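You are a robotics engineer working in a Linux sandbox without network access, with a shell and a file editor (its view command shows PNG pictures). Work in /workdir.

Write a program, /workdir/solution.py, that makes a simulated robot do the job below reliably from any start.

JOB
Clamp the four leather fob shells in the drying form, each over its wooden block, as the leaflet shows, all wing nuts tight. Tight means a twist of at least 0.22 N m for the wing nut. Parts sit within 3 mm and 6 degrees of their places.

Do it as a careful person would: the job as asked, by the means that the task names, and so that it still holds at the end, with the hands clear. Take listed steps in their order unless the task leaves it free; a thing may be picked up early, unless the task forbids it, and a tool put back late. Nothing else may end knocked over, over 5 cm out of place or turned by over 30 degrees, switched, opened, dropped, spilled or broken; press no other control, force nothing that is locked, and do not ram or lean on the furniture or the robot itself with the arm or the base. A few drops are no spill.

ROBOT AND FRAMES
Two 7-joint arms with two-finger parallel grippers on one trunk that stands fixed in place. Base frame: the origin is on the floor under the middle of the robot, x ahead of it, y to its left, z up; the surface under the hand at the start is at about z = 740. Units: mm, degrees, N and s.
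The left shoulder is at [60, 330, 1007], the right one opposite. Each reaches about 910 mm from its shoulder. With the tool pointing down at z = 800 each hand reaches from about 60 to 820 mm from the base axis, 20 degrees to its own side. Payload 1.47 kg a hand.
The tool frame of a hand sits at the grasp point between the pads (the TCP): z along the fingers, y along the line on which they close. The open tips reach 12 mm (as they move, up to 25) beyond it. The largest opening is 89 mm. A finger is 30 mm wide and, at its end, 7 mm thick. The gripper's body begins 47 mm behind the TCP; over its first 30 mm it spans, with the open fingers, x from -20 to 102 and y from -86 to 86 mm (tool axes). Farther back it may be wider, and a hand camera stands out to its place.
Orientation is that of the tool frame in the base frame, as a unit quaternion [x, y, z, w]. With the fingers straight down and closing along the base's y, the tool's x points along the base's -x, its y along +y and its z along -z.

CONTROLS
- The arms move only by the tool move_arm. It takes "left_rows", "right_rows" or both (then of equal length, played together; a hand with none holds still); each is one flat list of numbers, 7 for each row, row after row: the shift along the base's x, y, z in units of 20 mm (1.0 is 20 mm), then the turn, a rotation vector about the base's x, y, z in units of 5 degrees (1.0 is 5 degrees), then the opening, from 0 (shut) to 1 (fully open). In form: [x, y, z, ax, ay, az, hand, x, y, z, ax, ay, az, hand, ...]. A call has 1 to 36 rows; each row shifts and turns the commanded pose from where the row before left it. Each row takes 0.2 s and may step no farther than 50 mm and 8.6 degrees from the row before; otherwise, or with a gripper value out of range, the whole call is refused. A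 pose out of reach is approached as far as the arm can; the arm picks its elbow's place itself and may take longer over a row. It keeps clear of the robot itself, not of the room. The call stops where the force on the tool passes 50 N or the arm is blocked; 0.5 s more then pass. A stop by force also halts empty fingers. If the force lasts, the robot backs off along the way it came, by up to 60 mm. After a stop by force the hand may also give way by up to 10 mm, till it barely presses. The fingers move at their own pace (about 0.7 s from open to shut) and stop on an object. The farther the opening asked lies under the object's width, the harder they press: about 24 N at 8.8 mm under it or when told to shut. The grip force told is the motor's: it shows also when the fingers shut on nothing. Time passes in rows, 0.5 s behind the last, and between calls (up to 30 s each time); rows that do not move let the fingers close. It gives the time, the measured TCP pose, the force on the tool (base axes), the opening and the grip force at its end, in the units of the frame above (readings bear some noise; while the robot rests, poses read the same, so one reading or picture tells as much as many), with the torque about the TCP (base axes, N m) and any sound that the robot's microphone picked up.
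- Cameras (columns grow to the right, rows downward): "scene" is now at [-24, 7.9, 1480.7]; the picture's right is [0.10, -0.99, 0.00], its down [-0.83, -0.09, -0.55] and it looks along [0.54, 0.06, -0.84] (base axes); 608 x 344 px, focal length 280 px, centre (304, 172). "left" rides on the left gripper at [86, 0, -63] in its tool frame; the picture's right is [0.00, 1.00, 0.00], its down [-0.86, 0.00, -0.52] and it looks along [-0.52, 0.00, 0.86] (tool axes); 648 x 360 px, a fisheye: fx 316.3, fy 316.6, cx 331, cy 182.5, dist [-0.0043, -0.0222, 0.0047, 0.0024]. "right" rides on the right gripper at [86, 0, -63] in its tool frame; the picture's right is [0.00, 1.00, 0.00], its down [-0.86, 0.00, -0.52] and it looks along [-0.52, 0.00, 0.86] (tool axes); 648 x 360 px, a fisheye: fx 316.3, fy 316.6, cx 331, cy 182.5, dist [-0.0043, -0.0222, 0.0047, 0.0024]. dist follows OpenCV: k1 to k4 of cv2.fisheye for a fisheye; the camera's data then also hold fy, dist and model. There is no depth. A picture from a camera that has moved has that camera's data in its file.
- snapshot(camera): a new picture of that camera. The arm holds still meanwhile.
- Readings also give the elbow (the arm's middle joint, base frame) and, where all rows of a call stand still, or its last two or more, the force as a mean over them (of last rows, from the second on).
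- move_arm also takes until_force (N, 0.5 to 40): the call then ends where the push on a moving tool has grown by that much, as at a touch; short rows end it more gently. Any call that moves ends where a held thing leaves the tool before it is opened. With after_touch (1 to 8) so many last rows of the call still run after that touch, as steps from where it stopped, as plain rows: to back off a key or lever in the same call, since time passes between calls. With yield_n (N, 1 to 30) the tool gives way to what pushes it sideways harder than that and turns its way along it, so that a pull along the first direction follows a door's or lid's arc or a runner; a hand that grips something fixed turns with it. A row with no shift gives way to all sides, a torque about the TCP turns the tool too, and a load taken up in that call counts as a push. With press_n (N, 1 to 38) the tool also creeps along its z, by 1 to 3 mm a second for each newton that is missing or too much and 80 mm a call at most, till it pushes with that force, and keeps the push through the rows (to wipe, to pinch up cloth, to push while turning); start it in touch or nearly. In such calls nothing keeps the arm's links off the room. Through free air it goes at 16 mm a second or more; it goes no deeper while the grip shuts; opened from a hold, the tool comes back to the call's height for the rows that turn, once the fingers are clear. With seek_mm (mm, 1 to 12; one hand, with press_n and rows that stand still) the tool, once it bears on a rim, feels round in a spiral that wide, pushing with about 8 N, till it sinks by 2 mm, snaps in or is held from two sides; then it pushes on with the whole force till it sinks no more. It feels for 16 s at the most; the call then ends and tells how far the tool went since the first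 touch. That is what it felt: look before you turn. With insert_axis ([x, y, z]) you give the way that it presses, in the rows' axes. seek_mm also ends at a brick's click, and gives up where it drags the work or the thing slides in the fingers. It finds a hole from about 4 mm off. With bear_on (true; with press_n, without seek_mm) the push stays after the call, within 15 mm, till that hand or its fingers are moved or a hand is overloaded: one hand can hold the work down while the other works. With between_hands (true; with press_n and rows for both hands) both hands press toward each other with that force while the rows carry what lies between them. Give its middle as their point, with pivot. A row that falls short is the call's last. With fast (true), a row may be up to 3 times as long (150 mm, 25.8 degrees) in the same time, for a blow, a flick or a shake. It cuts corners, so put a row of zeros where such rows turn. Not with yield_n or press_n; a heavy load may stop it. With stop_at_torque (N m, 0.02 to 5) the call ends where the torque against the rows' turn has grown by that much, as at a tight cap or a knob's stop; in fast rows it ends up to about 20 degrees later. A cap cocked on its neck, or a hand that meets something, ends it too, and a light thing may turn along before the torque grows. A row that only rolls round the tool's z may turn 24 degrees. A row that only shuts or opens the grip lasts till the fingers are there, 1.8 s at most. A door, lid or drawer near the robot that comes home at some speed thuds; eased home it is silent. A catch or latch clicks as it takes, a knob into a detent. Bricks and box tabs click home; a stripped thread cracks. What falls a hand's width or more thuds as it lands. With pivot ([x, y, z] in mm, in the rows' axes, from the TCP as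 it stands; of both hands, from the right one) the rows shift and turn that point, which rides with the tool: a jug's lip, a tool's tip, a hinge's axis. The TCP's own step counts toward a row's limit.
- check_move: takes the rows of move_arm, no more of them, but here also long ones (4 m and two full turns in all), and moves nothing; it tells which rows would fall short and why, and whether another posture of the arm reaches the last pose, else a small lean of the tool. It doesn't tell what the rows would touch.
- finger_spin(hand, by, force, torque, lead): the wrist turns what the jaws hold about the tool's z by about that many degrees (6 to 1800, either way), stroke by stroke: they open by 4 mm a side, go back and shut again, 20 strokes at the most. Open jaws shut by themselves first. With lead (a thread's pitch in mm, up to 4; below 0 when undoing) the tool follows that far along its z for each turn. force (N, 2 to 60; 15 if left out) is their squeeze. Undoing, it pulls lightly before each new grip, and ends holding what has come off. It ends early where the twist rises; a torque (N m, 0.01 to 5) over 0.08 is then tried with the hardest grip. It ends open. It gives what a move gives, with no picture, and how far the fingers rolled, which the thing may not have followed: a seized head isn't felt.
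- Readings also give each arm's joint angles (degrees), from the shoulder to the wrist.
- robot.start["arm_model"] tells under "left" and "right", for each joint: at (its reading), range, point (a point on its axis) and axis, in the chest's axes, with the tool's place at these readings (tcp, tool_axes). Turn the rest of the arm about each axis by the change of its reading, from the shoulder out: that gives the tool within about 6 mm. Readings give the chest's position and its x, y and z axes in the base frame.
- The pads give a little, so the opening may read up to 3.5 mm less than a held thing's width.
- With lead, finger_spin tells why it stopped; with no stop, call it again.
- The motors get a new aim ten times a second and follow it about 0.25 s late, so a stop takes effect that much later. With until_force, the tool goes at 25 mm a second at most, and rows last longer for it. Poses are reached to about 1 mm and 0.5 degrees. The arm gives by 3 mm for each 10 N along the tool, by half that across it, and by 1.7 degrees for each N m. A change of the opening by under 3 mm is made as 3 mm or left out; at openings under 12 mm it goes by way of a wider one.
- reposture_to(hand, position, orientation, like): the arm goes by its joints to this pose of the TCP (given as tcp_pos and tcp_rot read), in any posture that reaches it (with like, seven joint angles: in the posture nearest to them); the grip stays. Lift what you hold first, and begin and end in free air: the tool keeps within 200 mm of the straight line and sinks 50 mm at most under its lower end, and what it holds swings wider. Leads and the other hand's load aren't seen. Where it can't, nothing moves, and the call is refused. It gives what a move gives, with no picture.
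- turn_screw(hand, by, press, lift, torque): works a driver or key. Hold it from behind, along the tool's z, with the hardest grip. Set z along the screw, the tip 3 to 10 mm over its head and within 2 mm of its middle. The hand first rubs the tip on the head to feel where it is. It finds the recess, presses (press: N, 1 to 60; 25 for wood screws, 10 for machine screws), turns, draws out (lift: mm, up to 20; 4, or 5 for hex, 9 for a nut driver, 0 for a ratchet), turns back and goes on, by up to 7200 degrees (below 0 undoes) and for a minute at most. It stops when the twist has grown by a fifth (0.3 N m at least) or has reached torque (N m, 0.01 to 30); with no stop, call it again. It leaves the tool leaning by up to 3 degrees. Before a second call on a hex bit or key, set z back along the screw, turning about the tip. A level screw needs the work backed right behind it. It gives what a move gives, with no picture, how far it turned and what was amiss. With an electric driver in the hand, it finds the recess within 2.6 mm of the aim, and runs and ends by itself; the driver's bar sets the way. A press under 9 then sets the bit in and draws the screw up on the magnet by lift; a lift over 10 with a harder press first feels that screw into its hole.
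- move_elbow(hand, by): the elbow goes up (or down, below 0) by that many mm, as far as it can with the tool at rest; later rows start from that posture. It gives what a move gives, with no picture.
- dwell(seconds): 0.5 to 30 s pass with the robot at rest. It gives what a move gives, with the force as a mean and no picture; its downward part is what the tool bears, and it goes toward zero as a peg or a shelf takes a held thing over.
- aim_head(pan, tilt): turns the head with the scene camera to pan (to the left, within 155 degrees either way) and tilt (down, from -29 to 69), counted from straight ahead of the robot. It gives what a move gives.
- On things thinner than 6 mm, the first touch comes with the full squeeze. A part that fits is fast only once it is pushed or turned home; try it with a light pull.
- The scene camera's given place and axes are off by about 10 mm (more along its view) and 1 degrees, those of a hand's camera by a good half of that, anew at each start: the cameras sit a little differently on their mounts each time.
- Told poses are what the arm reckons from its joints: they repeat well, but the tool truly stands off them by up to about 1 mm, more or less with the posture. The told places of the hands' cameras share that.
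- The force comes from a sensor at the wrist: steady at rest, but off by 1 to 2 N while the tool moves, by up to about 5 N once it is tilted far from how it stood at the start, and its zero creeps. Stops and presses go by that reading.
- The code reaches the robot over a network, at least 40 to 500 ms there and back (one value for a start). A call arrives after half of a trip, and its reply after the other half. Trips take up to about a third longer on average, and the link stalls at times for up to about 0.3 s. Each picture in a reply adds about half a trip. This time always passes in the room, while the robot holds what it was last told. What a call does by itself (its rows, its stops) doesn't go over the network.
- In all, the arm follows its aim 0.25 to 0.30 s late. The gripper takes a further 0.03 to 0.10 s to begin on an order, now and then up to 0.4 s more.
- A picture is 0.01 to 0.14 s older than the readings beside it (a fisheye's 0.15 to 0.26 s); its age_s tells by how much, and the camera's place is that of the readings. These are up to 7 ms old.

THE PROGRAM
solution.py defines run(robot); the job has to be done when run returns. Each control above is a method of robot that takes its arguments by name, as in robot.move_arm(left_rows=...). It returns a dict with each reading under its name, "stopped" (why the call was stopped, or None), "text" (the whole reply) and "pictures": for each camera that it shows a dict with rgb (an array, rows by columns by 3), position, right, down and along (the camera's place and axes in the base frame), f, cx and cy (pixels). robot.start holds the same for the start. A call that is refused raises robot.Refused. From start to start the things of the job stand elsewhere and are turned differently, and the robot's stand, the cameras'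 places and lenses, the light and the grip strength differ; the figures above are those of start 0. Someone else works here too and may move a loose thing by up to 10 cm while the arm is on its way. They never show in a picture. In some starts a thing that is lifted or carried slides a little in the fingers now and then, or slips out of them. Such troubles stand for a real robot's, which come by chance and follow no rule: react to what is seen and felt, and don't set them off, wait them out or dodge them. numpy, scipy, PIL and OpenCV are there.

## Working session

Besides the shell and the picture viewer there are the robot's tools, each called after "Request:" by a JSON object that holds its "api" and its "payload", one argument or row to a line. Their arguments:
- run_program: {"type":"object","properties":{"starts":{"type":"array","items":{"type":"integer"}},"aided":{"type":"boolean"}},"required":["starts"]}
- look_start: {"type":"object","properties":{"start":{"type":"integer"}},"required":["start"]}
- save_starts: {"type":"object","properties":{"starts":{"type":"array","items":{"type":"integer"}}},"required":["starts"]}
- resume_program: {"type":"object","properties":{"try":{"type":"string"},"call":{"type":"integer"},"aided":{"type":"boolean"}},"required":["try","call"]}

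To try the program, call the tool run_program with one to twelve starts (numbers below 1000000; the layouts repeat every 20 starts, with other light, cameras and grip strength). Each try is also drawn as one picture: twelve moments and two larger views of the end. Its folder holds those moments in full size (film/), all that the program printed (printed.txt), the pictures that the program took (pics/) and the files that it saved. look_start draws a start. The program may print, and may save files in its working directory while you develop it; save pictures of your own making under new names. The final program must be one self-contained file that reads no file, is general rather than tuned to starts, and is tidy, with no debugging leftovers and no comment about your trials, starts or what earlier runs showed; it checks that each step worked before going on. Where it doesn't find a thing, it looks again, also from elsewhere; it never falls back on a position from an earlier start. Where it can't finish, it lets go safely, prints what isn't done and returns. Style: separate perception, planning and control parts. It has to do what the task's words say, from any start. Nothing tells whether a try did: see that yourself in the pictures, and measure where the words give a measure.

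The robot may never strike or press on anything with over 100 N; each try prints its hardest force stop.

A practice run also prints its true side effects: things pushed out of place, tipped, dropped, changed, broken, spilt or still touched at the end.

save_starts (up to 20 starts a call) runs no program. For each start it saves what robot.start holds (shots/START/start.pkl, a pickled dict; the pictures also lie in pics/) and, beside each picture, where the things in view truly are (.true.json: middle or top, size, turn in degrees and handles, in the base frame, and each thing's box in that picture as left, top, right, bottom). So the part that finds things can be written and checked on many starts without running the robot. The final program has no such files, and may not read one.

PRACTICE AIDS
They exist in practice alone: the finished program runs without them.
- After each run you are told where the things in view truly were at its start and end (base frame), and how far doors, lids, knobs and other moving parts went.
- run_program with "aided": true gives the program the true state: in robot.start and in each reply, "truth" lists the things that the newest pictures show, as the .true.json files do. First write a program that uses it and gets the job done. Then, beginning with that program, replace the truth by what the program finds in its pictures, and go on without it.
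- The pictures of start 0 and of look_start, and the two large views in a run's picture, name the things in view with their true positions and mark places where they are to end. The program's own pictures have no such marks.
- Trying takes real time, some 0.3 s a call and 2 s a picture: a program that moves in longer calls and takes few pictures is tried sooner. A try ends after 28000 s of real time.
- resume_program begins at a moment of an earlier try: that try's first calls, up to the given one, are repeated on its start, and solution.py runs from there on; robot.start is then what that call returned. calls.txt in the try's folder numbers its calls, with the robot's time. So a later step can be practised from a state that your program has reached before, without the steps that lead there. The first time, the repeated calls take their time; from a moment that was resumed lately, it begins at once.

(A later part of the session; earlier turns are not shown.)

```bash
cd /workdir && cat src/d_planning.py
```

```text
# ======================================================================================
# Planning: where there is room, how a part is held, and the way there
# ======================================================================================

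SIDES = {"left": 1, "right": -1}
OTHER = {"left": "right", "right": "left"}
SHOULDER = {side: np.array([60.0, 330.0 * sign, 1007.0]) for side, sign in SIDES.items()}
UPPER_ARM, FOREARM, WRIST_OFFSET, HAND_LENGTH, PEDESTAL_RADIUS = 297.7, 351.2, 76.0, 247.0, 85.0
WRIST_POINTS = box((-45, 45), (-45, 45), (-62, 0), 45)
FINGERS_DOWN = np.diag([1.0, -1.0, -1.0])
WALL_HEIGHT = 2000.0
UPRIGHT = 35  # A part that is tilted less than this stands on its foot.
LEAN_RANGE = (-20, 85)
DETOUR = 60.0  # The cost of putting a part down to take it anew.
MOST_HELD_UP = 8.0  # Fingers that are stopped farther than this from their aim do not get the part.
ROW_SHIFT, ROW_TURN = 45.0, 8.0


def hand_pose(place, facing, lean=0.0):
    """Fingers down, with the camera on the side `facing`. A lean swings the fingers to that side."""
    return pose(place, turn(Z, facing) @ FINGERS_DOWN @ turn(Y, lean))


def facing_of(tool):
    return azimuth(tool[:3, 1]) + 90


def bearing(side, place):
    return azimuth(np.asarray(place)[:2] - SHOULDER[side][:2])


def twist_of(side, tool):
    """How far the hand is turned from facing away from its shoulder."""
    return wrap(facing_of(tool) - bearing(side, tool[:3, 3]))


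def posture(side, tool):
    """With the elbow up: how near the arm is to its limits of reach, bend and roll (1 is at them), and its wrist."""
    along = tool[:3, 2]
    root = tool[:3, 3] - HAND_LENGTH * along - SHOULDER[side]
    offset = unit(root * (1, 1, 0))
    for _ in range(4):
        wrist = root - WRIST_OFFSET * offset
        stretch = norm(wrist)
        cosine = (FOREARM ** 2 + stretch ** 2 - UPPER_ARM ** 2) / (2 * FOREARM * stretch)
        slope = np.arcsin(wrist[2] / stretch) - np.arccos(min(cosine, 1)) - np.radians(12.75)
        forearm = unit(wrist * (1, 1, 0)) * np.cos(slope) + Z * np.sin(slope)
        offset = unit(forearm - along * (forearm @ along))
    bend, roll = angle_between(forearm, along), azimuth(offset @ tool[:3, :3]) * SIDES[side]
    loads = [(stretch - 560) / 78, (220 - stretch) / 95, (45 - bend) / 27, (roll - 90) / 78, (-roll - 90) / 62]
    return np.maximum(loads, 0), SHOULDER[side] + wrist


@dataclass
class Hold:
    """A part between the fingers: its pose in the tool frame, its width there, and where it lay."""

    shape: Shape
    grip: np.ndarray
    width: float
    origin: np.ndarray

    def tool_for(self, T):
        return T @ inverse(self.grip)

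    @property
    def points(self):
        return carry(self.grip, box(*zip(self.shape.points.min(0), self.shape.points.max(0)), 10))

    @property
    def bite(self):
        """How far both fingertips reach past the points that their pads touch."""
        x, y, z = carry(self.grip, self.shape.points).T
        reaches = (fingertip(self.width) - z) * (np.abs(x) < 15)
        return min(reaches[sign * y > self.width / 2 - 1.2].max(initial=0) for sign in (1, -1))

    @property
    def upright(self):
        """Whether the part stands about upright when the fingers point down."""
        return angle_between(self.grip[:3, 2], -Z) < UPRIGHT

    def put_down_leans(self):
        """Leans of the hand at which the part, let go, ends upright, or else on its side, or else as it is.

        Yields the detours that are then needed in all, and the leans with their costs.
        """
        up = self.grip[:3, 2]
        righting = (np.degrees(np.arctan2(up[0], -up[2])) + 110) % 360 - 110
        for detours, (best_tilt, slack) in enumerate(filter(None, [(0, self.shape.topple), self.shape.on_side]), 1):
            wanted = righting - best_tilt
            leans = np.unique(np.clip(wanted - np.linspace(0, slack, 5), *LEAN_RANGE))
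            leans = [(lean, 8 * ((wanted - lean) / slack) ** 2) for lean in leans if abs(wanted - lean) < slack + 0.1]
            if leans and abs(up[1]) < 0.5:
                yield detours, leans
        yield 3, [(0.0, 0.0)]


class World:
    """What is known of the table and the things on it."""

    def __init__(self):
        self.table = TABLE_HEIGHT
        self.grid = Grid((-150, -1100), (1400, 1100), 3.0)
        self.ground = np.full((self.grid.rows, self.grid.columns), UNKNOWN_HEIGHT, np.float32)
        self.walls = np.zeros_like(self.ground)
        self.fences = []  # A point and the outward normal of each wall.
        self.corners = self.base = self.leaflet = None
        self.parking = {}  # For each side, where its hand waits while the other one works.
        self.loose = []  # Sightings of the parts that are yet to be fitted.
        self.fitted = {}  # For each filled place, its part's pose in the base's frame.

    def open_places(self, shape):
        return [place for place in PLACES if place.shape is shape and place not in self.fitted]

    def fitted_things(self):
        return [(place.shape, self.base @ T) for place, T in self.fitted.items()]

    def things(self, without=None):
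        large = [(shape, T) for shape, T in ((BASE, self.base), (LEAFLET, self.leaflet)) if T is not None]
        return large + self.fitted_things() + [(s.shape, s.pose) for s in self.loose if s is not without]

    def fence_in(self, corners):
        """Take all beyond the table's sides and far edge for a wall, and mark the arms' pedestals."""
        self.corners, self.walls = corners.astype(np.float32), np.zeros_like(self.ground)
        normals = edge_normals(corners)
        normals *= np.sign(((corners - corners.mean(0)) * normals).sum(1, keepdims=True))
        self.fences = [(corner, normal) for corner, normal in zip(corners, normals) if normal[0] > normals[:, 0].min()]
        places = self.grid.all_places(0)[..., :2]
        self.walls[self.wall_distance(places) < 10] = WALL_HEIGHT
        for shoulder in SHOULDER.values():
            self.walls[np.linalg.norm(places - shoulder[:2], axis=2) < PEDESTAL_RADIUS] = WALL_HEIGHT

    def wall_distance(self, places):
        return np.min([(corner - places) @ normal for corner, normal in self.fences], axis=0, initial=np.inf)

    def map_ground(self, view):
        heights, known = ground_heights(view, self.grid, self.table, self.things())
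        sight = self.grid.all_places(self.table) - view.eye
        known &= np.linalg.norm(sight[..., :2], axis=2) < -1.7 * sight[..., 2]
        self.ground[known] = heights[known]

    def note(self, sightings):
        """Take in newly seen loose parts. Of two accounts of one spot, the clearer stays."""
        self.loose = distinct([part for part in sightings if self.may_be_loose(part)] + self.loose)

    def may_be_loose(self, part):
        """Whether the part is on the table, and is neither a fitted one nor lies where a stud stands."""
        fitted = [part.centre - shape.centre(T) for shape, T in self.fitted_things() if shape is part.shape]
        stud_distance = np.linalg.norm(carry(inverse(self.base), part.centre)[:2] - STUDS, axis=1).min()
        return (cv2.pointPolygonTest(self.corners, part.centre[:2].tolist(), True) > -15
                and not any(norm(offset[:2]) < 8 and offset[2] < 6 for offset in fitted)
                and (stud_distance > 9 or tilt(part.pose) < UPRIGHT))

    def has_room_for(self, part):
        """Whether a loose part in just this pose would stay out of the table and the form."""
        points = carry(inverse(self.base) @ part.pose, part.shape.points)
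        layers = [(BASE, 0.0)] + [(FRAME, FRAME_TOP)] * self.framed
        floors = [np.where(np.all(np.abs(points[:, :2]) < shape.points.max(0)[:2] - 3, axis=1), top, -BASE_THICKNESS)
                  for shape, top in layers]
        return np.all(points[:, 2] > np.max(floors, axis=0) - 4) and self.may_be_loose(part)

    def forget(self, part):
        self.loose = [s for s in self.loose if s is not part]

    def vacate(self, part):
        """Note that a loose part has been picked up, which leaves the ground under it bare."""
        self.forget(part)
        height = BOARD_HEIGHT * (part.shape.bottom(part.pose) > self.table + BOARD_HEIGHT / 2)
        bare = np.zeros_like(self.ground)
        fill_hull(bare, self.grid.pixels(carry(part.pose, part.shape.points)), 1)
        self.ground[bare > 0] = height

    def over_form(self, point):
        return np.all(np.abs(carry(inverse(self.base), point)[:2]) < BASE.points.max(0)[:2])

    @property
    def framed(self):
        return FRAME_PLACE in self.fitted

    @property
    def form_top(self):
        """The middle of the base's top face, or of the frame's once that is on."""
        return self.base[:3, 3] + Z * FRAME_TOP * self.framed


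class Relief:
    """The heights of all that a hand might meet: `close` for the fingers, `wide` with a margin all round."""

    def __init__(self, world, without=None):
        self.world, self.grid = world, world.grid
        things = np.zeros_like(world.ground)
        bodies = [carry(T, body) for shape, T in world.things(without) for body in shape.bodies]
        for body in sorted(bodies, key=lambda points: points[:, 2].max()):
            fill_hull(things, self.grid.pixels(body), float(body[:, 2].max() - world.table))
        boards = np.minimum(world.ground, BOARD_HEIGHT)
        self.close = world.table + np.maximum(cv2.dilate(things, round_kernel(3)), boards)
        self.wide = world.table + cv2.dilate(np.maximum.reduce([things, world.ground, world.walls]), round_kernel(7))

    def heights_under(self, points, heights):
        cells = np.clip(np.round(self.grid.pixels(points)).astype(int), 0, (self.grid.columns - 1, self.grid.rows - 1))
        return heights[cells[..., 1], cells[..., 0]]

    def room(self, points, heights):
        return (points[:, 2] - self.heights_under(points, heights)).min()

    def arm_room(self, tool, wrist, more_points=np.zeros((0, 3))):
        points = np.vstack([carry(tool, HAND_POINTS), carry(tool, more_points), wrist + WRIST_POINTS])
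        return self.room(points, self.wide)

    def crowds(self, side, tool, wrist):
        """Whether the hand comes near the other arm, which is parked over the line from its shoulder to its hand."""
        other = OTHER[side]
        parked = np.linspace(SHOULDER[other], self.world.parking[other][:3, 3], 10)[:, None, :2]
        hand = np.array([tool[:3, 3], carry(tool, (0, 0, -HAND_LENGTH)), wrist])[:, :2]
        distances = np.linalg.norm(parked - hand, axis=2)
        return distances.min() < 220 or distances[0, 0] < 280 or SIDES[side] * tool[1, 3] < -230

    def cost(self, side, tool):
        """How awkward the pose is for the arm; infinite if it is out of reach or there is no room for the hand."""
        loads, wrist = posture(side, tool)
        room = self.arm_room(tool, wrist) if loads.max() <= 1 and not self.crowds(side, tool, wrist) else -1
        elbow_room = self.world.wall_distance(wrist[:2])
        strain = loads.sum() + 20 * np.sum(loads ** 5)
        return strain + max(25 - room, 0) / 3 + max(220 - elbow_room, 0) / 12 if room >= 0 else np.inf

    def free_spots(self, radius, spacing=14):
        """Places on the mat with nothing within the radius."""
        distance = cv2.distanceTransform((self.wide <= self.world.table).astype(np.uint8), cv2.DIST_L2, 3)
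        rows, columns = np.nonzero(distance[::spacing, ::spacing] * self.grid.cell > radius)
        return self.grid.places(np.c_[columns, rows] * spacing)


def cheapest(options):
    """Of tuples that begin with a cost, the cheapest that is possible, or None."""
    return min((option for option in options if option[0] < np.inf), key=lambda option: option[0], default=None)


def rows_between(a, b):
    step = difference(b, a)
    return int(np.ceil(max(norm(step[:3]) / ROW_SHIFT, norm(step[3:]) / ROW_TURN)))


def blend(side, start, goal):
    """Poses from start to goal that keep off the shoulder and never wind the wrist through its limit."""
    ends = (start, goal)
    twists = np.array([twist_of(side, T) for T in ends])
    leans = np.array([to_rotvec(hand_pose(0, facing_of(T))[:3, :3].T @ T[:3, :3]) for T in ends])
    inner = min(280, *(norm(T[:2, 3] - SHOULDER[side][:2]) for T in ends))
    turned = abs(twists[1] - twists[0] + wrap(bearing(side, goal[:3, 3]) - bearing(side, start[:3, 3])))
    count = max(rows_between(start, goal), int(np.hypot(turned, norm(leans[1] - leans[0])) / ROW_TURN + 1))
    poses = []
    for share in np.linspace(0, 1, count + 1):
        weights = np.array([1 - share, share])
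        place = weights @ [start[:3, 3], goal[:3, 3]]
        outward = (place - SHOULDER[side]) * (1, 1, 0)
        place += unit(outward) * max(inner - norm(outward), 0)
        poses.append(hand_pose(place, bearing(side, place) + weights @ twists) @ pose(0, from_rotvec(weights @ leans)))
    return poses


def drawn_in(side, tool, by):
    """The pose with the fingers straight down, nearer to the shoulder by that much."""
    outward = (tool[:3, 3] - SHOULDER[side]) * (1, 1, 0)
    return hand_pose(tool[:3, 3] - unit(outward) * min(by, norm(outward) - 280), facing_of(tool))


def route(side, start, goal, carried, relief, margin=15.0):
    """Poses that take the tool and the carried points up, across and down again."""
    allowed = max(1.05, *(posture(side, T)[0].max() for T in (start, goal)))
    ceiling = max(start[2, 3], goal[2, 3], relief.world.table + 260)
    options = []
    for by in (None, 0, 120, 260):
        stations = [start, goal] if by is None else [start, drawn_in(side, start, by), drawn_in(side, goal, by), goal]
        way = [T for a, b in zip(stations, stations[1:]) for T in blend(side, a, b)]
        needs = np.array([T[2, 3] + margin - relief.arm_room(T, posture(side, T)[1], carried) for T in way])
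        level = needs[needs <= ceiling].max(initial=0)
        way = [shifted(T, Z * max(level - T[2, 3], 0)) for T in way]
        faults = np.sum(needs > ceiling) + sum(posture(side, T)[0].max() > allowed for T in way)
        options.append((100 * faults + len(way) + level / 20, way))
    way = cheapest(options)[1]
    rise = way[:1] * 2 if rows_between(start, way[0]) and way[0][2, 3] > start[2, 3] + 2 else []
    descent = [way[-1], goal] if way[-1][2, 3] > goal[2, 3] + 2 else [goal]
    return rise + way[1:-1] + (way[-1:] if len(descent) > 1 else []) + descent


def parking(side, relief):
    """A pose that leaves the form and the scene camera's view free."""
    headings = SIDES[side] * np.arange(25, -6, -10)
    poses = [hand_pose((*(SHOULDER[side] + 350 * heading_vector(h))[:2], 980), h) for h in headings]
    beside = box((-60, 60), (-130, 130), (0, 0), 20)
    return next((T for T in poses if relief.room(carry(T, beside), relief.wide) > 0), poses[-1])


def clear_of_table(side, tool, world):
    """A pose over all things, from which the arm can swing to its parking place."""
    heading = min(bearing(side, tool[:3, 3]), bearing(side, world.parking[side][:3, 3]), key=lambda h: SIDES[side] * h)
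    place = SHOULDER[side] + np.clip(norm((tool[:3, 3] - SHOULDER[side])[:2]), 380, 520) * heading_vector(heading)
    return hand_pose((*place[:2], world.table + 190), heading + twist_of(side, tool))


def aimed(target, distance, facing, lean):
    """The tool's pose when its camera looks at the target from that distance."""
    camera = hand_pose(0, facing, lean) @ CAMERA_MOUNT
    return hand_pose(np.asarray(target) - camera[:3, 3] - distance * camera[:3, 2], facing, lean)


def viewpoint(side, relief, target, distance, facing, lean=0.0):
    """Cost and pose for a look at the target, as near to the facing and lean as is easy, or None."""
    options = []
    for turned, leaned in itertools.product(range(-180, 180, 30), (0, 15, -15, 30, 45)):
        tool = aimed(target, distance, facing + turned, lean + leaned)
        fingers_free = relief.room(carry(tool, finger_points(FULL_GAP)), relief.wide) > 10
        options.append((relief.cost(side, tool) + abs(turned) / 20 + abs(leaned) / 4 if fingers_free else np.inf, tool))
    return cheapest(options)


def side_step(side, relief, tool, distance=75.0):
    """A pose beside this one for a second look."""
    steps = [tool[:3, :3] @ direction * (1, 1, 0) for direction in (Y, -Y, (Y - X) / 1.4, (-Y - X) / 1.4)]
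    poses = [shifted(tool, distance * step) for step in steps]
    return (cheapest((relief.cost(side, T) + k / 2, T) for k, T in enumerate(poses)) or (0, tool))[1]


@dataclass
class Grasp:
    side: str
    tool: np.ndarray
    hold: Hold
    opening: float
    cost: float
    cramped: float  # The share of the cost that comes from things under the fingers.
    detours: int = 0


@dataclass
class Drag:
    """A slide of a part under the tips of the shut fingers."""

    side: str
    tool: np.ndarray
    shift: np.ndarray
    cramped: float  # As that of the grasp which it makes possible.


def pinch(part, approach, height, ahead, lean):
    """The tool's pose and the part's width, for fingers that go along the approach's z to a height over the foot."""
    local = carry(inverse(approach) @ part.pose, part.shape.points)
    depth = local[:, 2].max() - height
    between = local[(np.abs(local[:, 0] - ahead) < 15) & (local[:, 2] < depth), 1]
    width, middle = np.ptp(between), (between.min() + between.max()) / 2
    inset = 1.5 if part.shape is WASHER else 5.0  # From the lowest corner of leaning fingers to the point of contact.
    tip = pose((ahead, middle, depth - inset * abs(np.sin(np.radians(lean)))), turn(Y, lean))
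    return approach @ tip @ pose(((15 - inset) * np.sign(lean), 0, -fingertip(width))), width


def holds(part):
    """Cost, tool pose and width for each way to take the part so that it sits firmly between the pads."""
    shape, T = part.shape, part.pose
    standing = tilt(T) < (10 if shape is WASHER else UPRIGHT)
    if shape in (FRAME, WASHER):
        styles = [(0, 0, 0), (0, 25, 14), (0, -18, 14)] if shape is WASHER else [(0, 0, 0)]
    elif standing:
        styles = [(0, 0, 0), (0.35, 0, 10), (-0.35, 0, 10), (0, 25, 14), (0, -18, 14)]
    else:
        styles = [(0.8 if tilt(T) < 135 else 0, 0, 0), (0.4, -30, 18), (0, 0, 14), (0, 25, 14)]
    closings = [(T[:3, :3] @ heading_vector(heading), cost) for heading, cost in shape.closings]
    if shape in (NUT, WASHER) and not standing:
        closings = [(unit(T[:3, 0] * (1, 1, 0) if shape is NUT else np.cross(Z, T[:3, 2])), 0)]
    choices = list(itertools.product(closings, styles))
    if shape is not WASHER and UPRIGHT <= tilt(T) < 135:
        along_axis = (unit(T[:3, 2] * (1, 1, 0)), 10)
        choices += [(along_axis, style) for style in ([(0, 0, 0)] if shape is NUT else styles)]
    height = shape.grip_height + FLANGE * (shape.dome is not None) if standing else 0.5
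    for ((across, cost), (offset, lean, more)), sign in itertools.product(choices, (1, -1)):
        if abs(across[2]) < 0.6:
            down = -T[:3, 2] if standing else unit(across * across[2] - Z)
            axes = np.column_stack([np.cross(sign * across, down), sign * across, down])
            approach = pose(carry(T, shape.waist if standing else shape.middle), axes)
            length = np.ptp(carry(T, shape.points) @ axes[:, 0])
            yield cost + more, *pinch(part, approach, height, offset * length / 2, lean)


def plan_placing(side, hold, place, relief, bias=lambda side, tool: 0):
    """Cost and pose in the base's frame for putting the held part straight into its place, or None."""
    if not hold.upright:
        return None
    tools = [hold.tool_for(relief.world.base @ T) for T in place.poses()]
    return cheapest((relief.cost(side, tool) + bias(side, tool), T) for tool, T in zip(tools, place.poses()))


def stand_off(place, tool):
    """From where a held part is lined up with its place, so that it hides little of what guides it."""
    behind = 12 * heading_vector(facing_of(tool)) if place.on_stud else 90 * X * (place.shape is FRAME)
    return Z * (place.entry + 20) - behind


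def possible_grasps(part, ways, relief, bias):
    """The ways of holding the part that an arm can carry out, cheapest first. The relief leaves the part out."""
    grasps = []
    sunk = np.clip(relief.heights_under(part.centre, relief.close) - part.shape.bottom(part.pose), 0, 2)
    for (cost, tool, width), side in itertools.product(ways, SIDES):
        cost += relief.cost(side, tool) + bias(side, tool) if width < FULL_GAP - 8 else np.inf
        hold = Hold(part.shape, inverse(tool) @ part.pose, width, part.pose)
        bite = hold.bite if cost < np.inf else 0
        if bite > 1.5:
            openings = np.minimum(width + np.array([16, 12, 8]), FULL_GAP)
            rooms = np.array([relief.room(carry(tool, finger_points(gap)), relief.close) for gap in openings])
            lost = np.maximum(-rooms - sunk, 0)  # How far short of their aim the fingers are held up.
            cramped = (0, 2, 4) + 0.7 * lost + 4 * np.maximum(lost - 5, 0) + 20 * np.minimum((lost + 1) / bite, 1) ** 2
            cramped += 2 * DETOUR * (lost > min(MOST_HELD_UP, 0.65 * bite))
            grasps.append(Grasp(side, tool, hold, openings[cramped.argmin()], cost + cramped.min(), cramped.min()))
    return sorted(grasps, key=lambda grasp: grasp.cost)


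def plan_grasp(part, place, relief, bias=lambda side, tool: 0):
    """The best way to take the part for this place, or None."""
    best = None
    for grasp in possible_grasps(part, holds(part), relief, bias):
        if best is None or grasp.cost < best.cost:
            placing = plan_placing(grasp.side, grasp.hold, place, relief)
            grasp.detours = 0 if placing else next(grasp.hold.put_down_leans())[0]
            grasp.cost += placing[0] if placing else DETOUR * grasp.detours
            best = grasp if best is None or grasp.cost < best.cost else best
    return best


def plan_drag(part, place, relief, bias):
    """How to slide an awkwardly lying part to where it is more easily taken, or None."""
    points = carry(part.pose, part.shape.points)
    crest = points[points[:, 2] > points[:, 2].max() - 1.5]
    top = np.r_[crest.mean(0)[:2], crest[:, 2].max()]
    core = (points[::5] + part.centre) / 2
    level = min(relief.heights_under(top, relief.close), points[:, 2].min() + 4)
    ends = []
    for heading, distance in itertools.product(range(0, 360, 15), (20, 32, 45)):
        shift = distance * heading_vector(heading)
        track = relief.heights_under(core + np.linspace(0, shift, 10)[:, None], relief.close) - level
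        grasp = track.min() > -BOARD_HEIGHT - 1 and plan_grasp(part.moved(shift), place, relief)
        if grasp:
            ends.append((grasp.cost + distance / 5 + 60 * np.maximum(track, 0).mean(), shift, grasp.cramped))
    for _, shift, cramped in sorted(ends, key=lambda end: end[0])[:6]:
        options = []
        for side, facing, lean in itertools.product(SIDES, range(0, 360, 15), (0, 25, -20)):
            tool = hand_pose(top, facing, lean) @ pose((13 * np.sign(lean), 0, -fingertip(0)))
            way = [shifted(tool, share * shift) for share in (0, 0.5, 1)]
            lost = max(2 - relief.room(carry(T, finger_points(0)), relief.close) for T in way)
            cost = max(relief.cost(side, T) for T in way) + bias(side, tool) if lost < 8 else np.inf
            options.append((cost + 3 * max(lost, 0) + abs(lean) / 3, Drag(side, tool, shift, cramped)))
        if cheapest(options):
            return cheapest(options)[1]
    return None


def run_up(tool, gap, relief):
    """The pose, back along the fingers and clear of all that is near, from which they feel their way in."""
    starts = [tool @ pose((0, 0, -back)) for back in range(9, 70, 3)]
    return next((T for T in starts if relief.room(carry(T, finger_points(gap)), relief.wide) > 5), starts[-1])


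def settled(shape, T, level):
    """How a part that is let go in this pose comes to lie."""
    up = T[:3, 2]
    lies = Z if tilt(T) < shape.topple + 1 else unit(up * (1, 1, 0)) if shape.on_side and tilt(T) < 135 else -Z
    return shape.resting(swing(up, lies) @ T[:3, :3], level, shape.centre(T))


def put_down_spots(side, tool, hold, relief):
    """Points of free mat in the hand's reach, mostly near to it and to the form; failing that, where the part lay."""
    world, shape = relief.world, hold.shape
    for spare in (22, 8):
        spots = [spot for spot in at_height(relief.free_spots(shape.radius + spare), world.table)
                 if relief.cost(side, hand_pose(spot + 30 * Z, bearing(side, spot))) < np.inf]
        if len(spots) >= 3:
            spots.sort(key=lambda spot: norm(spot - tool[:3, 3]) + norm(spot - world.base[:3, 3]))
            return spots[:30] + spots[30::len(spots) // 20 + 1]
    return spots + [np.r_[shape.centre(hold.origin)[:2], shape.bottom(hold.origin)]]


def plan_put_down(side, tool, hold, place, relief):
    """The tool's pose for setting the held part down, so that it can be taken better, or None."""
    world, shape, fingers = relief.world, hold.shape, finger_points(hold.width)
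    spots, plans = put_down_spots(side, tool, hold, relief), []
    for detours, leans in hold.put_down_leans():
        options = []
        for (lean, cost), spot, twist in itertools.product(leans, spots, range(-140, 141, 20)):
            turned = hand_pose(0, bearing(side, spot) + twist, lean) @ hold.grip
            goal = hold.tool_for(shape.resting(turned[:3, :3], spot[2], spot))
            drop = max(spot[2] - carry(goal, fingers)[:, 2].min(), 0)
            if shape is not NUT:  # That one would tumble.
                drop = max(spot[2] + 8 - carry(goal, HAND_POINTS)[:, 2].min(), drop)
            goal = shifted(goal, Z * drop)
            way = (apart(goal, tool) + apart(goal, world.base)) / 150 + abs(twist - twist_of(side, tool)) / 90
            options.append((relief.cost(side, goal) + cost + drop + way, goal))
        for rank, (cost, goal) in enumerate(sorted(options, key=lambda option: option[0])[:120]):
            if cost == np.inf or (rank > 15 and plans and cheapest(plans)[0] < DETOUR * detours):
                break
            grasp = plan_grasp(Sighting(shape, settled(shape, goal @ hold.grip, world.table)), place, relief)
            plans.append((cost + (grasp.cost if grasp else 5 * DETOUR), goal))
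        if plans and cheapest(plans)[0] < DETOUR * detours:
            break
    return cheapest(plans)[1] if plans else None


@dataclass
class NutGrip:
    """A way to hold a wing nut on its stud."""

    facing: float  # Of the hand, from the line of the wings.
    width: float
    height: float  # Of the fingertips over the base.


BY_TIPS = NutGrip(90, WING_SPAN, WASHER_TOP + HUB_HEIGHT)
BY_FLATS = NutGrip(0, WING_THICKNESS + 1, STUD_HEIGHT + 2)


def turning_pose(stud, facing, grip=BY_TIPS):
    """The hand on a wing nut; `stud` is the stud's point in the base's top face."""
    return hand_pose(stud + Z * (grip.height + fingertip(grip.width)), facing)


def plan_strokes(place, relief, bias=lambda side, tool: 0):
    """Cost, side and the facing at which the half turns of a wing nut end, or None."""
    stud = carry(relief.world.base, place.pose[:3, 3] * (1, 1, 0))
    options = []
    for side, twist in itertools.product(SIDES, range(-150, -29, 20)):
        sweep = [turning_pose(stud, bearing(side, stud) + twist + more) for more in range(0, 181, 20)]
        options.append((max(relief.cost(side, T) for T in sweep) + bias(side, sweep[0]), side, facing_of(sweep[0])))
    return cheapest(options)


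def plan_pull(world):
    """How far the base has to come toward the robot so that the hands can work at all of its studs."""
    for distance in range(0, 41, 5):
        moved = copy.copy(world)
        moved.base = shifted(world.base, -X * distance)
        relief = Relief(moved)
        plans = [plan_strokes(place, relief) for place in STEPS["wing nuts"]]
        if all(plan and plan[0] < 6 for plan in plans):
            break
    return distance
```

```bash
cd /workdir && cat src/b_shapes.py
```

```text
# ======================================================================================
# Shapes: what the parts look like and where they belong
# ======================================================================================

# Kinds of edge: a body's outline, the rim of a bright face, an engraved line, a corner of polished metal,
# a dark hole, a shaded wall.
OUTLINE, RIM, LINE, GLINT, HOLE, SHADE = range(6)


def outline(circles, grow=0.0, step=2.5):
    """Points and outward normals round the convex hull of circles (x, y, r), given anticlockwise."""
    circles = np.array(circles, float)
    sides = [0.0]
    if len(circles) > 1:
        runs = np.roll(circles, -1, 0) - circles
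        sides = np.arctan2(runs[:, 1], runs[:, 0]) - np.arccos(-runs[:, 2] / np.hypot(runs[:, 0], runs[:, 1]))
    points, normals = [], []
    for i, (x, y, r) in enumerate(circles):
        sweep = (sides[i] - sides[i - 1]) % (2 * np.pi) or 2 * np.pi
        count = int(max(sweep * r / step, sweep * 3) + 1)
        angles = sides[i - 1] + sweep * (np.arange(count) + 0.5) / count
        normals.append(np.c_[np.cos(angles), np.sin(angles)])
        points.append((x, y) + (r + grow) * normals[-1])
        if len(circles) > 1:
            side = np.array([np.cos(sides[i]), np.sin(sides[i])])
            ends = [c[:2] + (c[2] + grow) * side for c in (circles[i], circles[(i + 1) % len(circles)])]
            count = int(norm(ends[1] - ends[0]) / step + 1)
            points.append(np.linspace(*ends, 2 * count + 1)[1::2])
            normals.append(np.tile(side, (count, 1)))
    return np.vstack(points), np.vstack(normals)


def oblong(length, width, radius):
    corners = ((1, 1), (-1, 1), (-1, -1), (1, -1))
    return [(i * (length / 2 - radius), j * (width / 2 - radius), radius) for i, j in corners]


def disc(radius, x=0.0, y=0.0):
    return [(x, y, radius)]


def placed(circles, T):
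    return [(*carry(T, (x, y, 0))[:2], r) for x, y, r in circles]


def at_height(points, z):
    return np.c_[points, np.full(len(points), z)]


def solid(circles, profile):
    """A convex body as a stack of outlines; the profile lists (height, growth)."""
    return np.vstack([at_height(outline(circles, grow)[0], z) for z, grow in profile])


def box(xs, ys, zs, step=1000.0):
    """The corners of a box, or points all through it at about the given step."""
    runs = [np.linspace(low, high, int(np.ceil((high - low) / step)) + 1) for low, high in (xs, ys, zs)]
    return np.array(list(itertools.product(*runs)))


def domed(bottom, top, fillet, grow=0.0):
    angles = np.radians([0, 20, 40, 60, 75, 90])
    return [(bottom, grow)] + [(top - fillet * (1 - np.sin(a)), grow - fillet * (1 - np.cos(a))) for a in angles]


def mark(circles, z, style, grow=0.0, face=1, cut_out=False, step=2.5, axes=np.eye(3)):
    """An edge round a flat face, as rows of point, outward direction, the face's normal, and style."""
    points, normals = outline(circles, grow, step)
    vectors = at_height(points, z), at_height(-normals if cut_out else normals, 0), at_height(0 * points, face)
    return np.column_stack([rows @ axes.T for rows in vectors] + [np.full(len(points), style)])


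@dataclass(eq=False)
class Shape:
    """Convex bodies, the edges that show on them, and how the thing lies and is held."""

    name: str
    colour: np.ndarray
    bodies: list
    marks: list = ()
    drawn: list = None  # The bodies whose outlines show; all, if left out.
    dome: np.ndarray = None  # A body that shows dark against the others too.
    sunk_to: float = -np.inf  # No outline shows below this height.
    period: float = 360  # It looks the same after this turn about its z.
    usual_sides: tuple = ((0, 0, -1),)  # The sides on which it is laid out,
    other_sides: tuple = ()  # those on which it may land,
    rare_sides: tuple = ()  # and those on which it stays only by luck, or where it leans on something.
    topple: float = 70  # Let go at this tilt or less, it falls upright.
    on_side: tuple = ()  # The best tilt at which to let it go so that it stays on its side, and the slack in that.
    waist: tuple = (0, 0, 0)  # The point between the pads,
    grip_height: float = 0  # the height of the fingertips over its foot,
    closings: tuple = ((90, 0),)  # and the headings along which the fingers may close, with their costs.

    def __post_init__(self):
        self.drawn = self.bodies if self.drawn is None else self.drawn
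        self.marks = np.vstack([np.zeros((0, 10)), *self.marks])
        self.points = np.vstack(self.bodies)
        self.middle = (self.points.min(0) + self.points.max(0)) / 2
        self.radius = np.linalg.norm(self.points[:, :2], axis=1).max()

    def bottom(self, T):
        return carry(T, self.points)[:, 2].min()

    def centre(self, T):
        return carry(T, self.middle)

    def resting(self, rotation, level, place=(0, 0)):
        """The pose in which the shape, so turned, rests on that level with its middle over the place."""
        T = pose(-rotation @ self.middle, rotation)
        return shifted(T, (place[0], place[1], level - self.bottom(T)))

    def twins(self, T):
        """The poses in which the shape looks just as it does at T."""
        return [T @ level_pose(0, 0, 0, yaw) for yaw in np.arange(0, 360, self.period)]

    def twin_nearest(self, T, other):
        return max(self.twins(T), key=lambda twin: twin[:3, 0] @ other[:3, 0])


# Colours are (log red / green, log green / blue), counted from the colour of the mat.
MAT, GREY, WOOD, TAN, BROWN, BRASS = np.array(
    [(0, 0), (0.19, -0.14), (0.37, 0.21), (0.38, 0.14), (0.54, 0.10), (0.43, 0.62)])

FOOTPRINT = {"square": oblong(52, 33, 7), "oval": [(-10.0, 0, 17.4), (16.6, 0, 13.0)]}
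PIN_OFFSET = {"square": 10.0, "oval": 15.0}
PERIOD = {"square": 180, "oval": 360}
WAIST = {"square": (0, 0, 7), "oval": (-8, 0, 7)}
LONG_SIDES = {"square": ((0, 1, 0),), "oval": ((0.17, 1, 0), (0.17, -1, 0))}

# The origin of the base is in the middle of its top face, that of every other shape in its underside.
BASE_THICKNESS, FLANGE, FRAME_THICKNESS, WASHER_THICKNESS = 16.0, 3.0, 10.0, 4.0
PIN_RADIUS, PIN_HEIGHT, STUD_HEIGHT, BLOCK_HEIGHT, SHELL_HEIGHT = 2.6, 10.0, 29.2, 14.0, 17.0
HUB_RADIUS, HUB_HEIGHT, WING_SPAN, WING_THICKNESS, LEAD_IN, THREAD_PITCH = 8.3, 11.0, 38.0, 3.4, 5.0, 1.25
FRAME_TOP = FLANGE + FRAME_THICKNESS
WASHER_TOP = FRAME_TOP + WASHER_THICKNESS
SEATS = [("oval", level_pose(44, -34, 0)), ("square", level_pose(45, 34, 0)),
         ("oval", level_pose(-44, 34, 0, 180)), ("square", level_pose(-45, -34, 0))]
STUDS = [(108, 45), (-108, -45), (108, -45), (-108, 45)]


def block_shape(form):
    marks = [mark(disc(3.1, x), z, HOLE, face=face, step=1.0)
             for x in (-PIN_OFFSET[form], PIN_OFFSET[form]) for z, face in ((BLOCK_HEIGHT, 1), (0, -1))]
    return Shape(form + " block", WOOD, [solid(FOOTPRINT[form], domed(0, BLOCK_HEIGHT, 5.3))], marks,
                 period=PERIOD[form], other_sides=((0, 0, 1), *LONG_SIDES[form]), rare_sides=((1, 0, 0), (-1, 0, 0)),
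                 topple=60, on_side=(92, 2), waist=WAIST[form], grip_height=3.5, closings=((90, 0), (0, 3)))


def shell_shape(form):
    flange = solid(FOOTPRINT[form], [(0, 13.1), (FLANGE, 13.1)])
    dome = solid(FOOTPRINT[form], [(FLANGE, 4.3)] + domed(FLANGE, SHELL_HEIGHT, 8.0, 3.0))
    hollow = mark(FOOTPRINT[form], 0, HOLE, grow=0.5, face=-1)
    return Shape(form + " shell", BROWN if form == "square" else TAN, [flange, dome], [hollow], dome=dome,
                 period=PERIOD[form], other_sides=((0, 0, 1),), topple=73,
                 waist=WAIST[form], grip_height=1.0, closings=((90, 0), (0, 3)))


def stud_body(x, y):
    return solid(disc(3.9, x, y), [(0, 0), (STUD_HEIGHT - 0.8, 0), (STUD_HEIGHT, -0.7)])


def base_shape():
    plate = oblong(260, 150, 0.3)
    pins = [solid(placed(disc(PIN_RADIUS, x), seat), domed(0, PIN_HEIGHT, 1.5))
            for form, seat in SEATS for x in (-PIN_OFFSET[form], PIN_OFFSET[form])]
    marks = [mark(plate, 0, RIM, step=3.0)] + [mark(placed(FOOTPRINT[form], seat), 0, LINE) for form, seat in SEATS]
    bodies = [solid(plate, [(-BASE_THICKNESS, 0), (0, 0)])] + pins + [stud_body(x, y) for x, y in STUDS]
    return Shape("base", GREY, bodies, marks, drawn=pins, period=180)


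def frame_shape():
    plate, top = oblong(250, 135, 7.7), FRAME_THICKNESS
    knob = solid(disc(10.5), [(top, -2), (top + 13, 0), (top + 28, 0)])
    marks = [mark(plate, top, RIM, step=3.0)]
    marks += [mark(placed(FOOTPRINT[form], seat), top, RIM, grow=4.6, cut_out=True) for form, seat in SEATS]
    marks += [mark(disc(4.6, x, y), top, RIM, cut_out=True) for x, y in STUDS]
    return Shape("frame", GREY, [solid(plate, [(0, 0), (top, 0)]), knob], marks, drawn=[], period=180,
                 grip_height=top + 5, closings=((90, 0), (60, 2), (120, 2), (0, 4)))


def washer_shape():
    body = solid(disc(12.1), [(0, -0.4), (0.5, 0), (WASHER_THICKNESS - 0.5, 0), (WASHER_THICKNESS, -0.4)])
    holes = [mark(disc(4.5), z, HOLE, face=face, step=1.0) for z, face in ((WASHER_THICKNESS, 1), (0, -1))]
    return Shape("washer", BRASS, [body], holes, period=30, other_sides=((0, 1, -1.2), (0, 1, -0.45)),
                 grip_height=-1.5, closings=tuple((heading, 0) for heading in range(0, 180, 30)))


def nut_shape():
    wing = np.array([(7, 3.2), (10.6, 3.2), (17.3, 9.8), (19, 13), (19, 19.4), (16.6, 22), (12.4, 22),
                     (10.4, 20.5), (6.4, 11.5)])
    half = WING_THICKNESS / 2
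    wings = [np.vstack([np.c_[side * wing[:, 0], np.full(len(wing), y), wing[:, 1]] for y in (-half, half)])
             for side in (-1, 1)]
    hub = solid(disc(HUB_RADIUS), [(0, 0), (HUB_HEIGHT, -0.2)])
    ends = [mark(disc(radius), z, GLINT, face=face, cut_out=radius < 5, step=1.2)
            for radius in (4.3, HUB_RADIUS - 0.3) for z, face in ((HUB_HEIGHT - 0.3, 1), (0, -1))]
    flanks = np.vstack([mark(at_height(wing, 0), half * face, GLINT, face=face, axes=turn(Z, yaw) @ turn(X, 90))
                        for face in (1, -1) for yaw in (0, 180)])
    marks = ends + [flanks[np.abs(flanks[:, 0]) > HUB_RADIUS]]
    return Shape("wing nut", GREY, [hub] + wings, marks, period=180,
                 usual_sides=((0, 0, -1), (0, 1, 0), (0, 1, 0.6)), other_sides=((0, 0, 1),),
                 rare_sides=tuple(itertools.product((-0.5, 0.5), (1,), (-0.6, 0, 0.5))), topple=28,
                 on_side=(90, 20), waist=(0, 0, 16), grip_height=8.0, closings=((0, 0),))


def leaflet_shape():
    """A sheet that leans back on a prop; the origin is in the middle of its foot, and x points behind it."""
    half, run, height, depth = 212, 153, 265, 205
    sheet = np.array([(x, y, z) for y in (-half, half) for x, z in ((0, 0), (run, height))], float)
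    slices = [box((run * low, depth), (-half, half), (height * low, height * (low + 0.025)))
              for low in np.arange(0, 1, 0.025)]
    return Shape("leaflet", GREY, slices, drawn=[sheet])


BLOCK = {form: block_shape(form) for form in FOOTPRINT}
SHELL = {form: shell_shape(form) for form in FOOTPRINT}
BASE, FRAME, WASHER, NUT, LEAFLET = base_shape(), frame_shape(), washer_shape(), nut_shape(), leaflet_shape()
STUD = Shape("stud", GREY, [stud_body(0, 0)], [mark(disc(3.2), STUD_HEIGHT, OUTLINE, step=1.0)], sunk_to=WASHER_TOP + 2)
BASE_PLATE, FITTINGS = Shape("plate", GREY, BASE.bodies[:1]), Shape("pins and studs", GREY, BASE.bodies[1:])
SMALL_PARTS = [*BLOCK.values(), *SHELL.values(), WASHER, NUT]


@dataclass(eq=False)
class Place:
    """Where a part belongs in the base's frame, and how far over that it meets what guides it."""

    shape: Shape
    pose: np.ndarray
    entry: float
    on_stud: bool = False

    def poses(self):
        return (WASHER if self.on_stud else self.shape).twins(self.pose)


STEPS = {
    "blocks": [Place(BLOCK[form], seat, PIN_HEIGHT) for form, seat in SEATS],
    "shells": [Place(SHELL[form], seat, BLOCK_HEIGHT) for form, seat in SEATS],
    "frame": [Place(FRAME, level_pose(0, 0, FLANGE), STUD_HEIGHT - FLANGE)],
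    "washers": [Place(WASHER, level_pose(x, y, FRAME_TOP), STUD_HEIGHT - FRAME_TOP, True) for x, y in STUDS],
    "wing nuts": [Place(NUT, level_pose(x, y, STUD_HEIGHT - LEAD_IN), LEAD_IN, True) for x, y in STUDS],
}
PLACES = [place for step in STEPS.values() for place in step]
FRAME_PLACE, NUT_PLACES = STEPS["frame"][0], STEPS["wing nuts"]

FULL_GAP = 88.8


def fingertip(gap):
    """How far the tips reach beyond the TCP: the fingers swing on arms."""
    return float(np.interp(gap, (0, 18, 27, 40, 53, 71, 89), (24.4, 25.2, 25.0, 24.1, 22.5, 18.3, 12.3)))


@functools.lru_cache(None)
def finger_bodies(gap, step=1000.0):
    """The two fingers in the tool frame."""
    tip, half = fingertip(gap), gap / 2
    finger = [box((-15, 15), (half, half + 7), (tip - 24, tip), step),
              box((-15, 15), (half, half + 13), (tip - 52, tip - 22), 2 * step),
              box((-18, 18), (max(half - 12, 0), half + 24), (-50, tip - 50), 3 * step)]
    return finger + [body * (1, -1, 1) for body in finger]


def finger_points(gap):
    return np.vstack(finger_bodies(round(gap), 5.0))


# The hand behind its fingers, in the tool frame: linkage, camera, palm and wrist.
HAND_POINTS = np.vstack([box((-20, 20), (-78, 78), (-85, -47), 16), box((62, 102), (-24, 24), (-90, -47), 12),
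                         box((-42, 42), (-68, 68), (-150, -85), 22), box((-50, 50), (-50, 50), (-300, -150), 25)])
```

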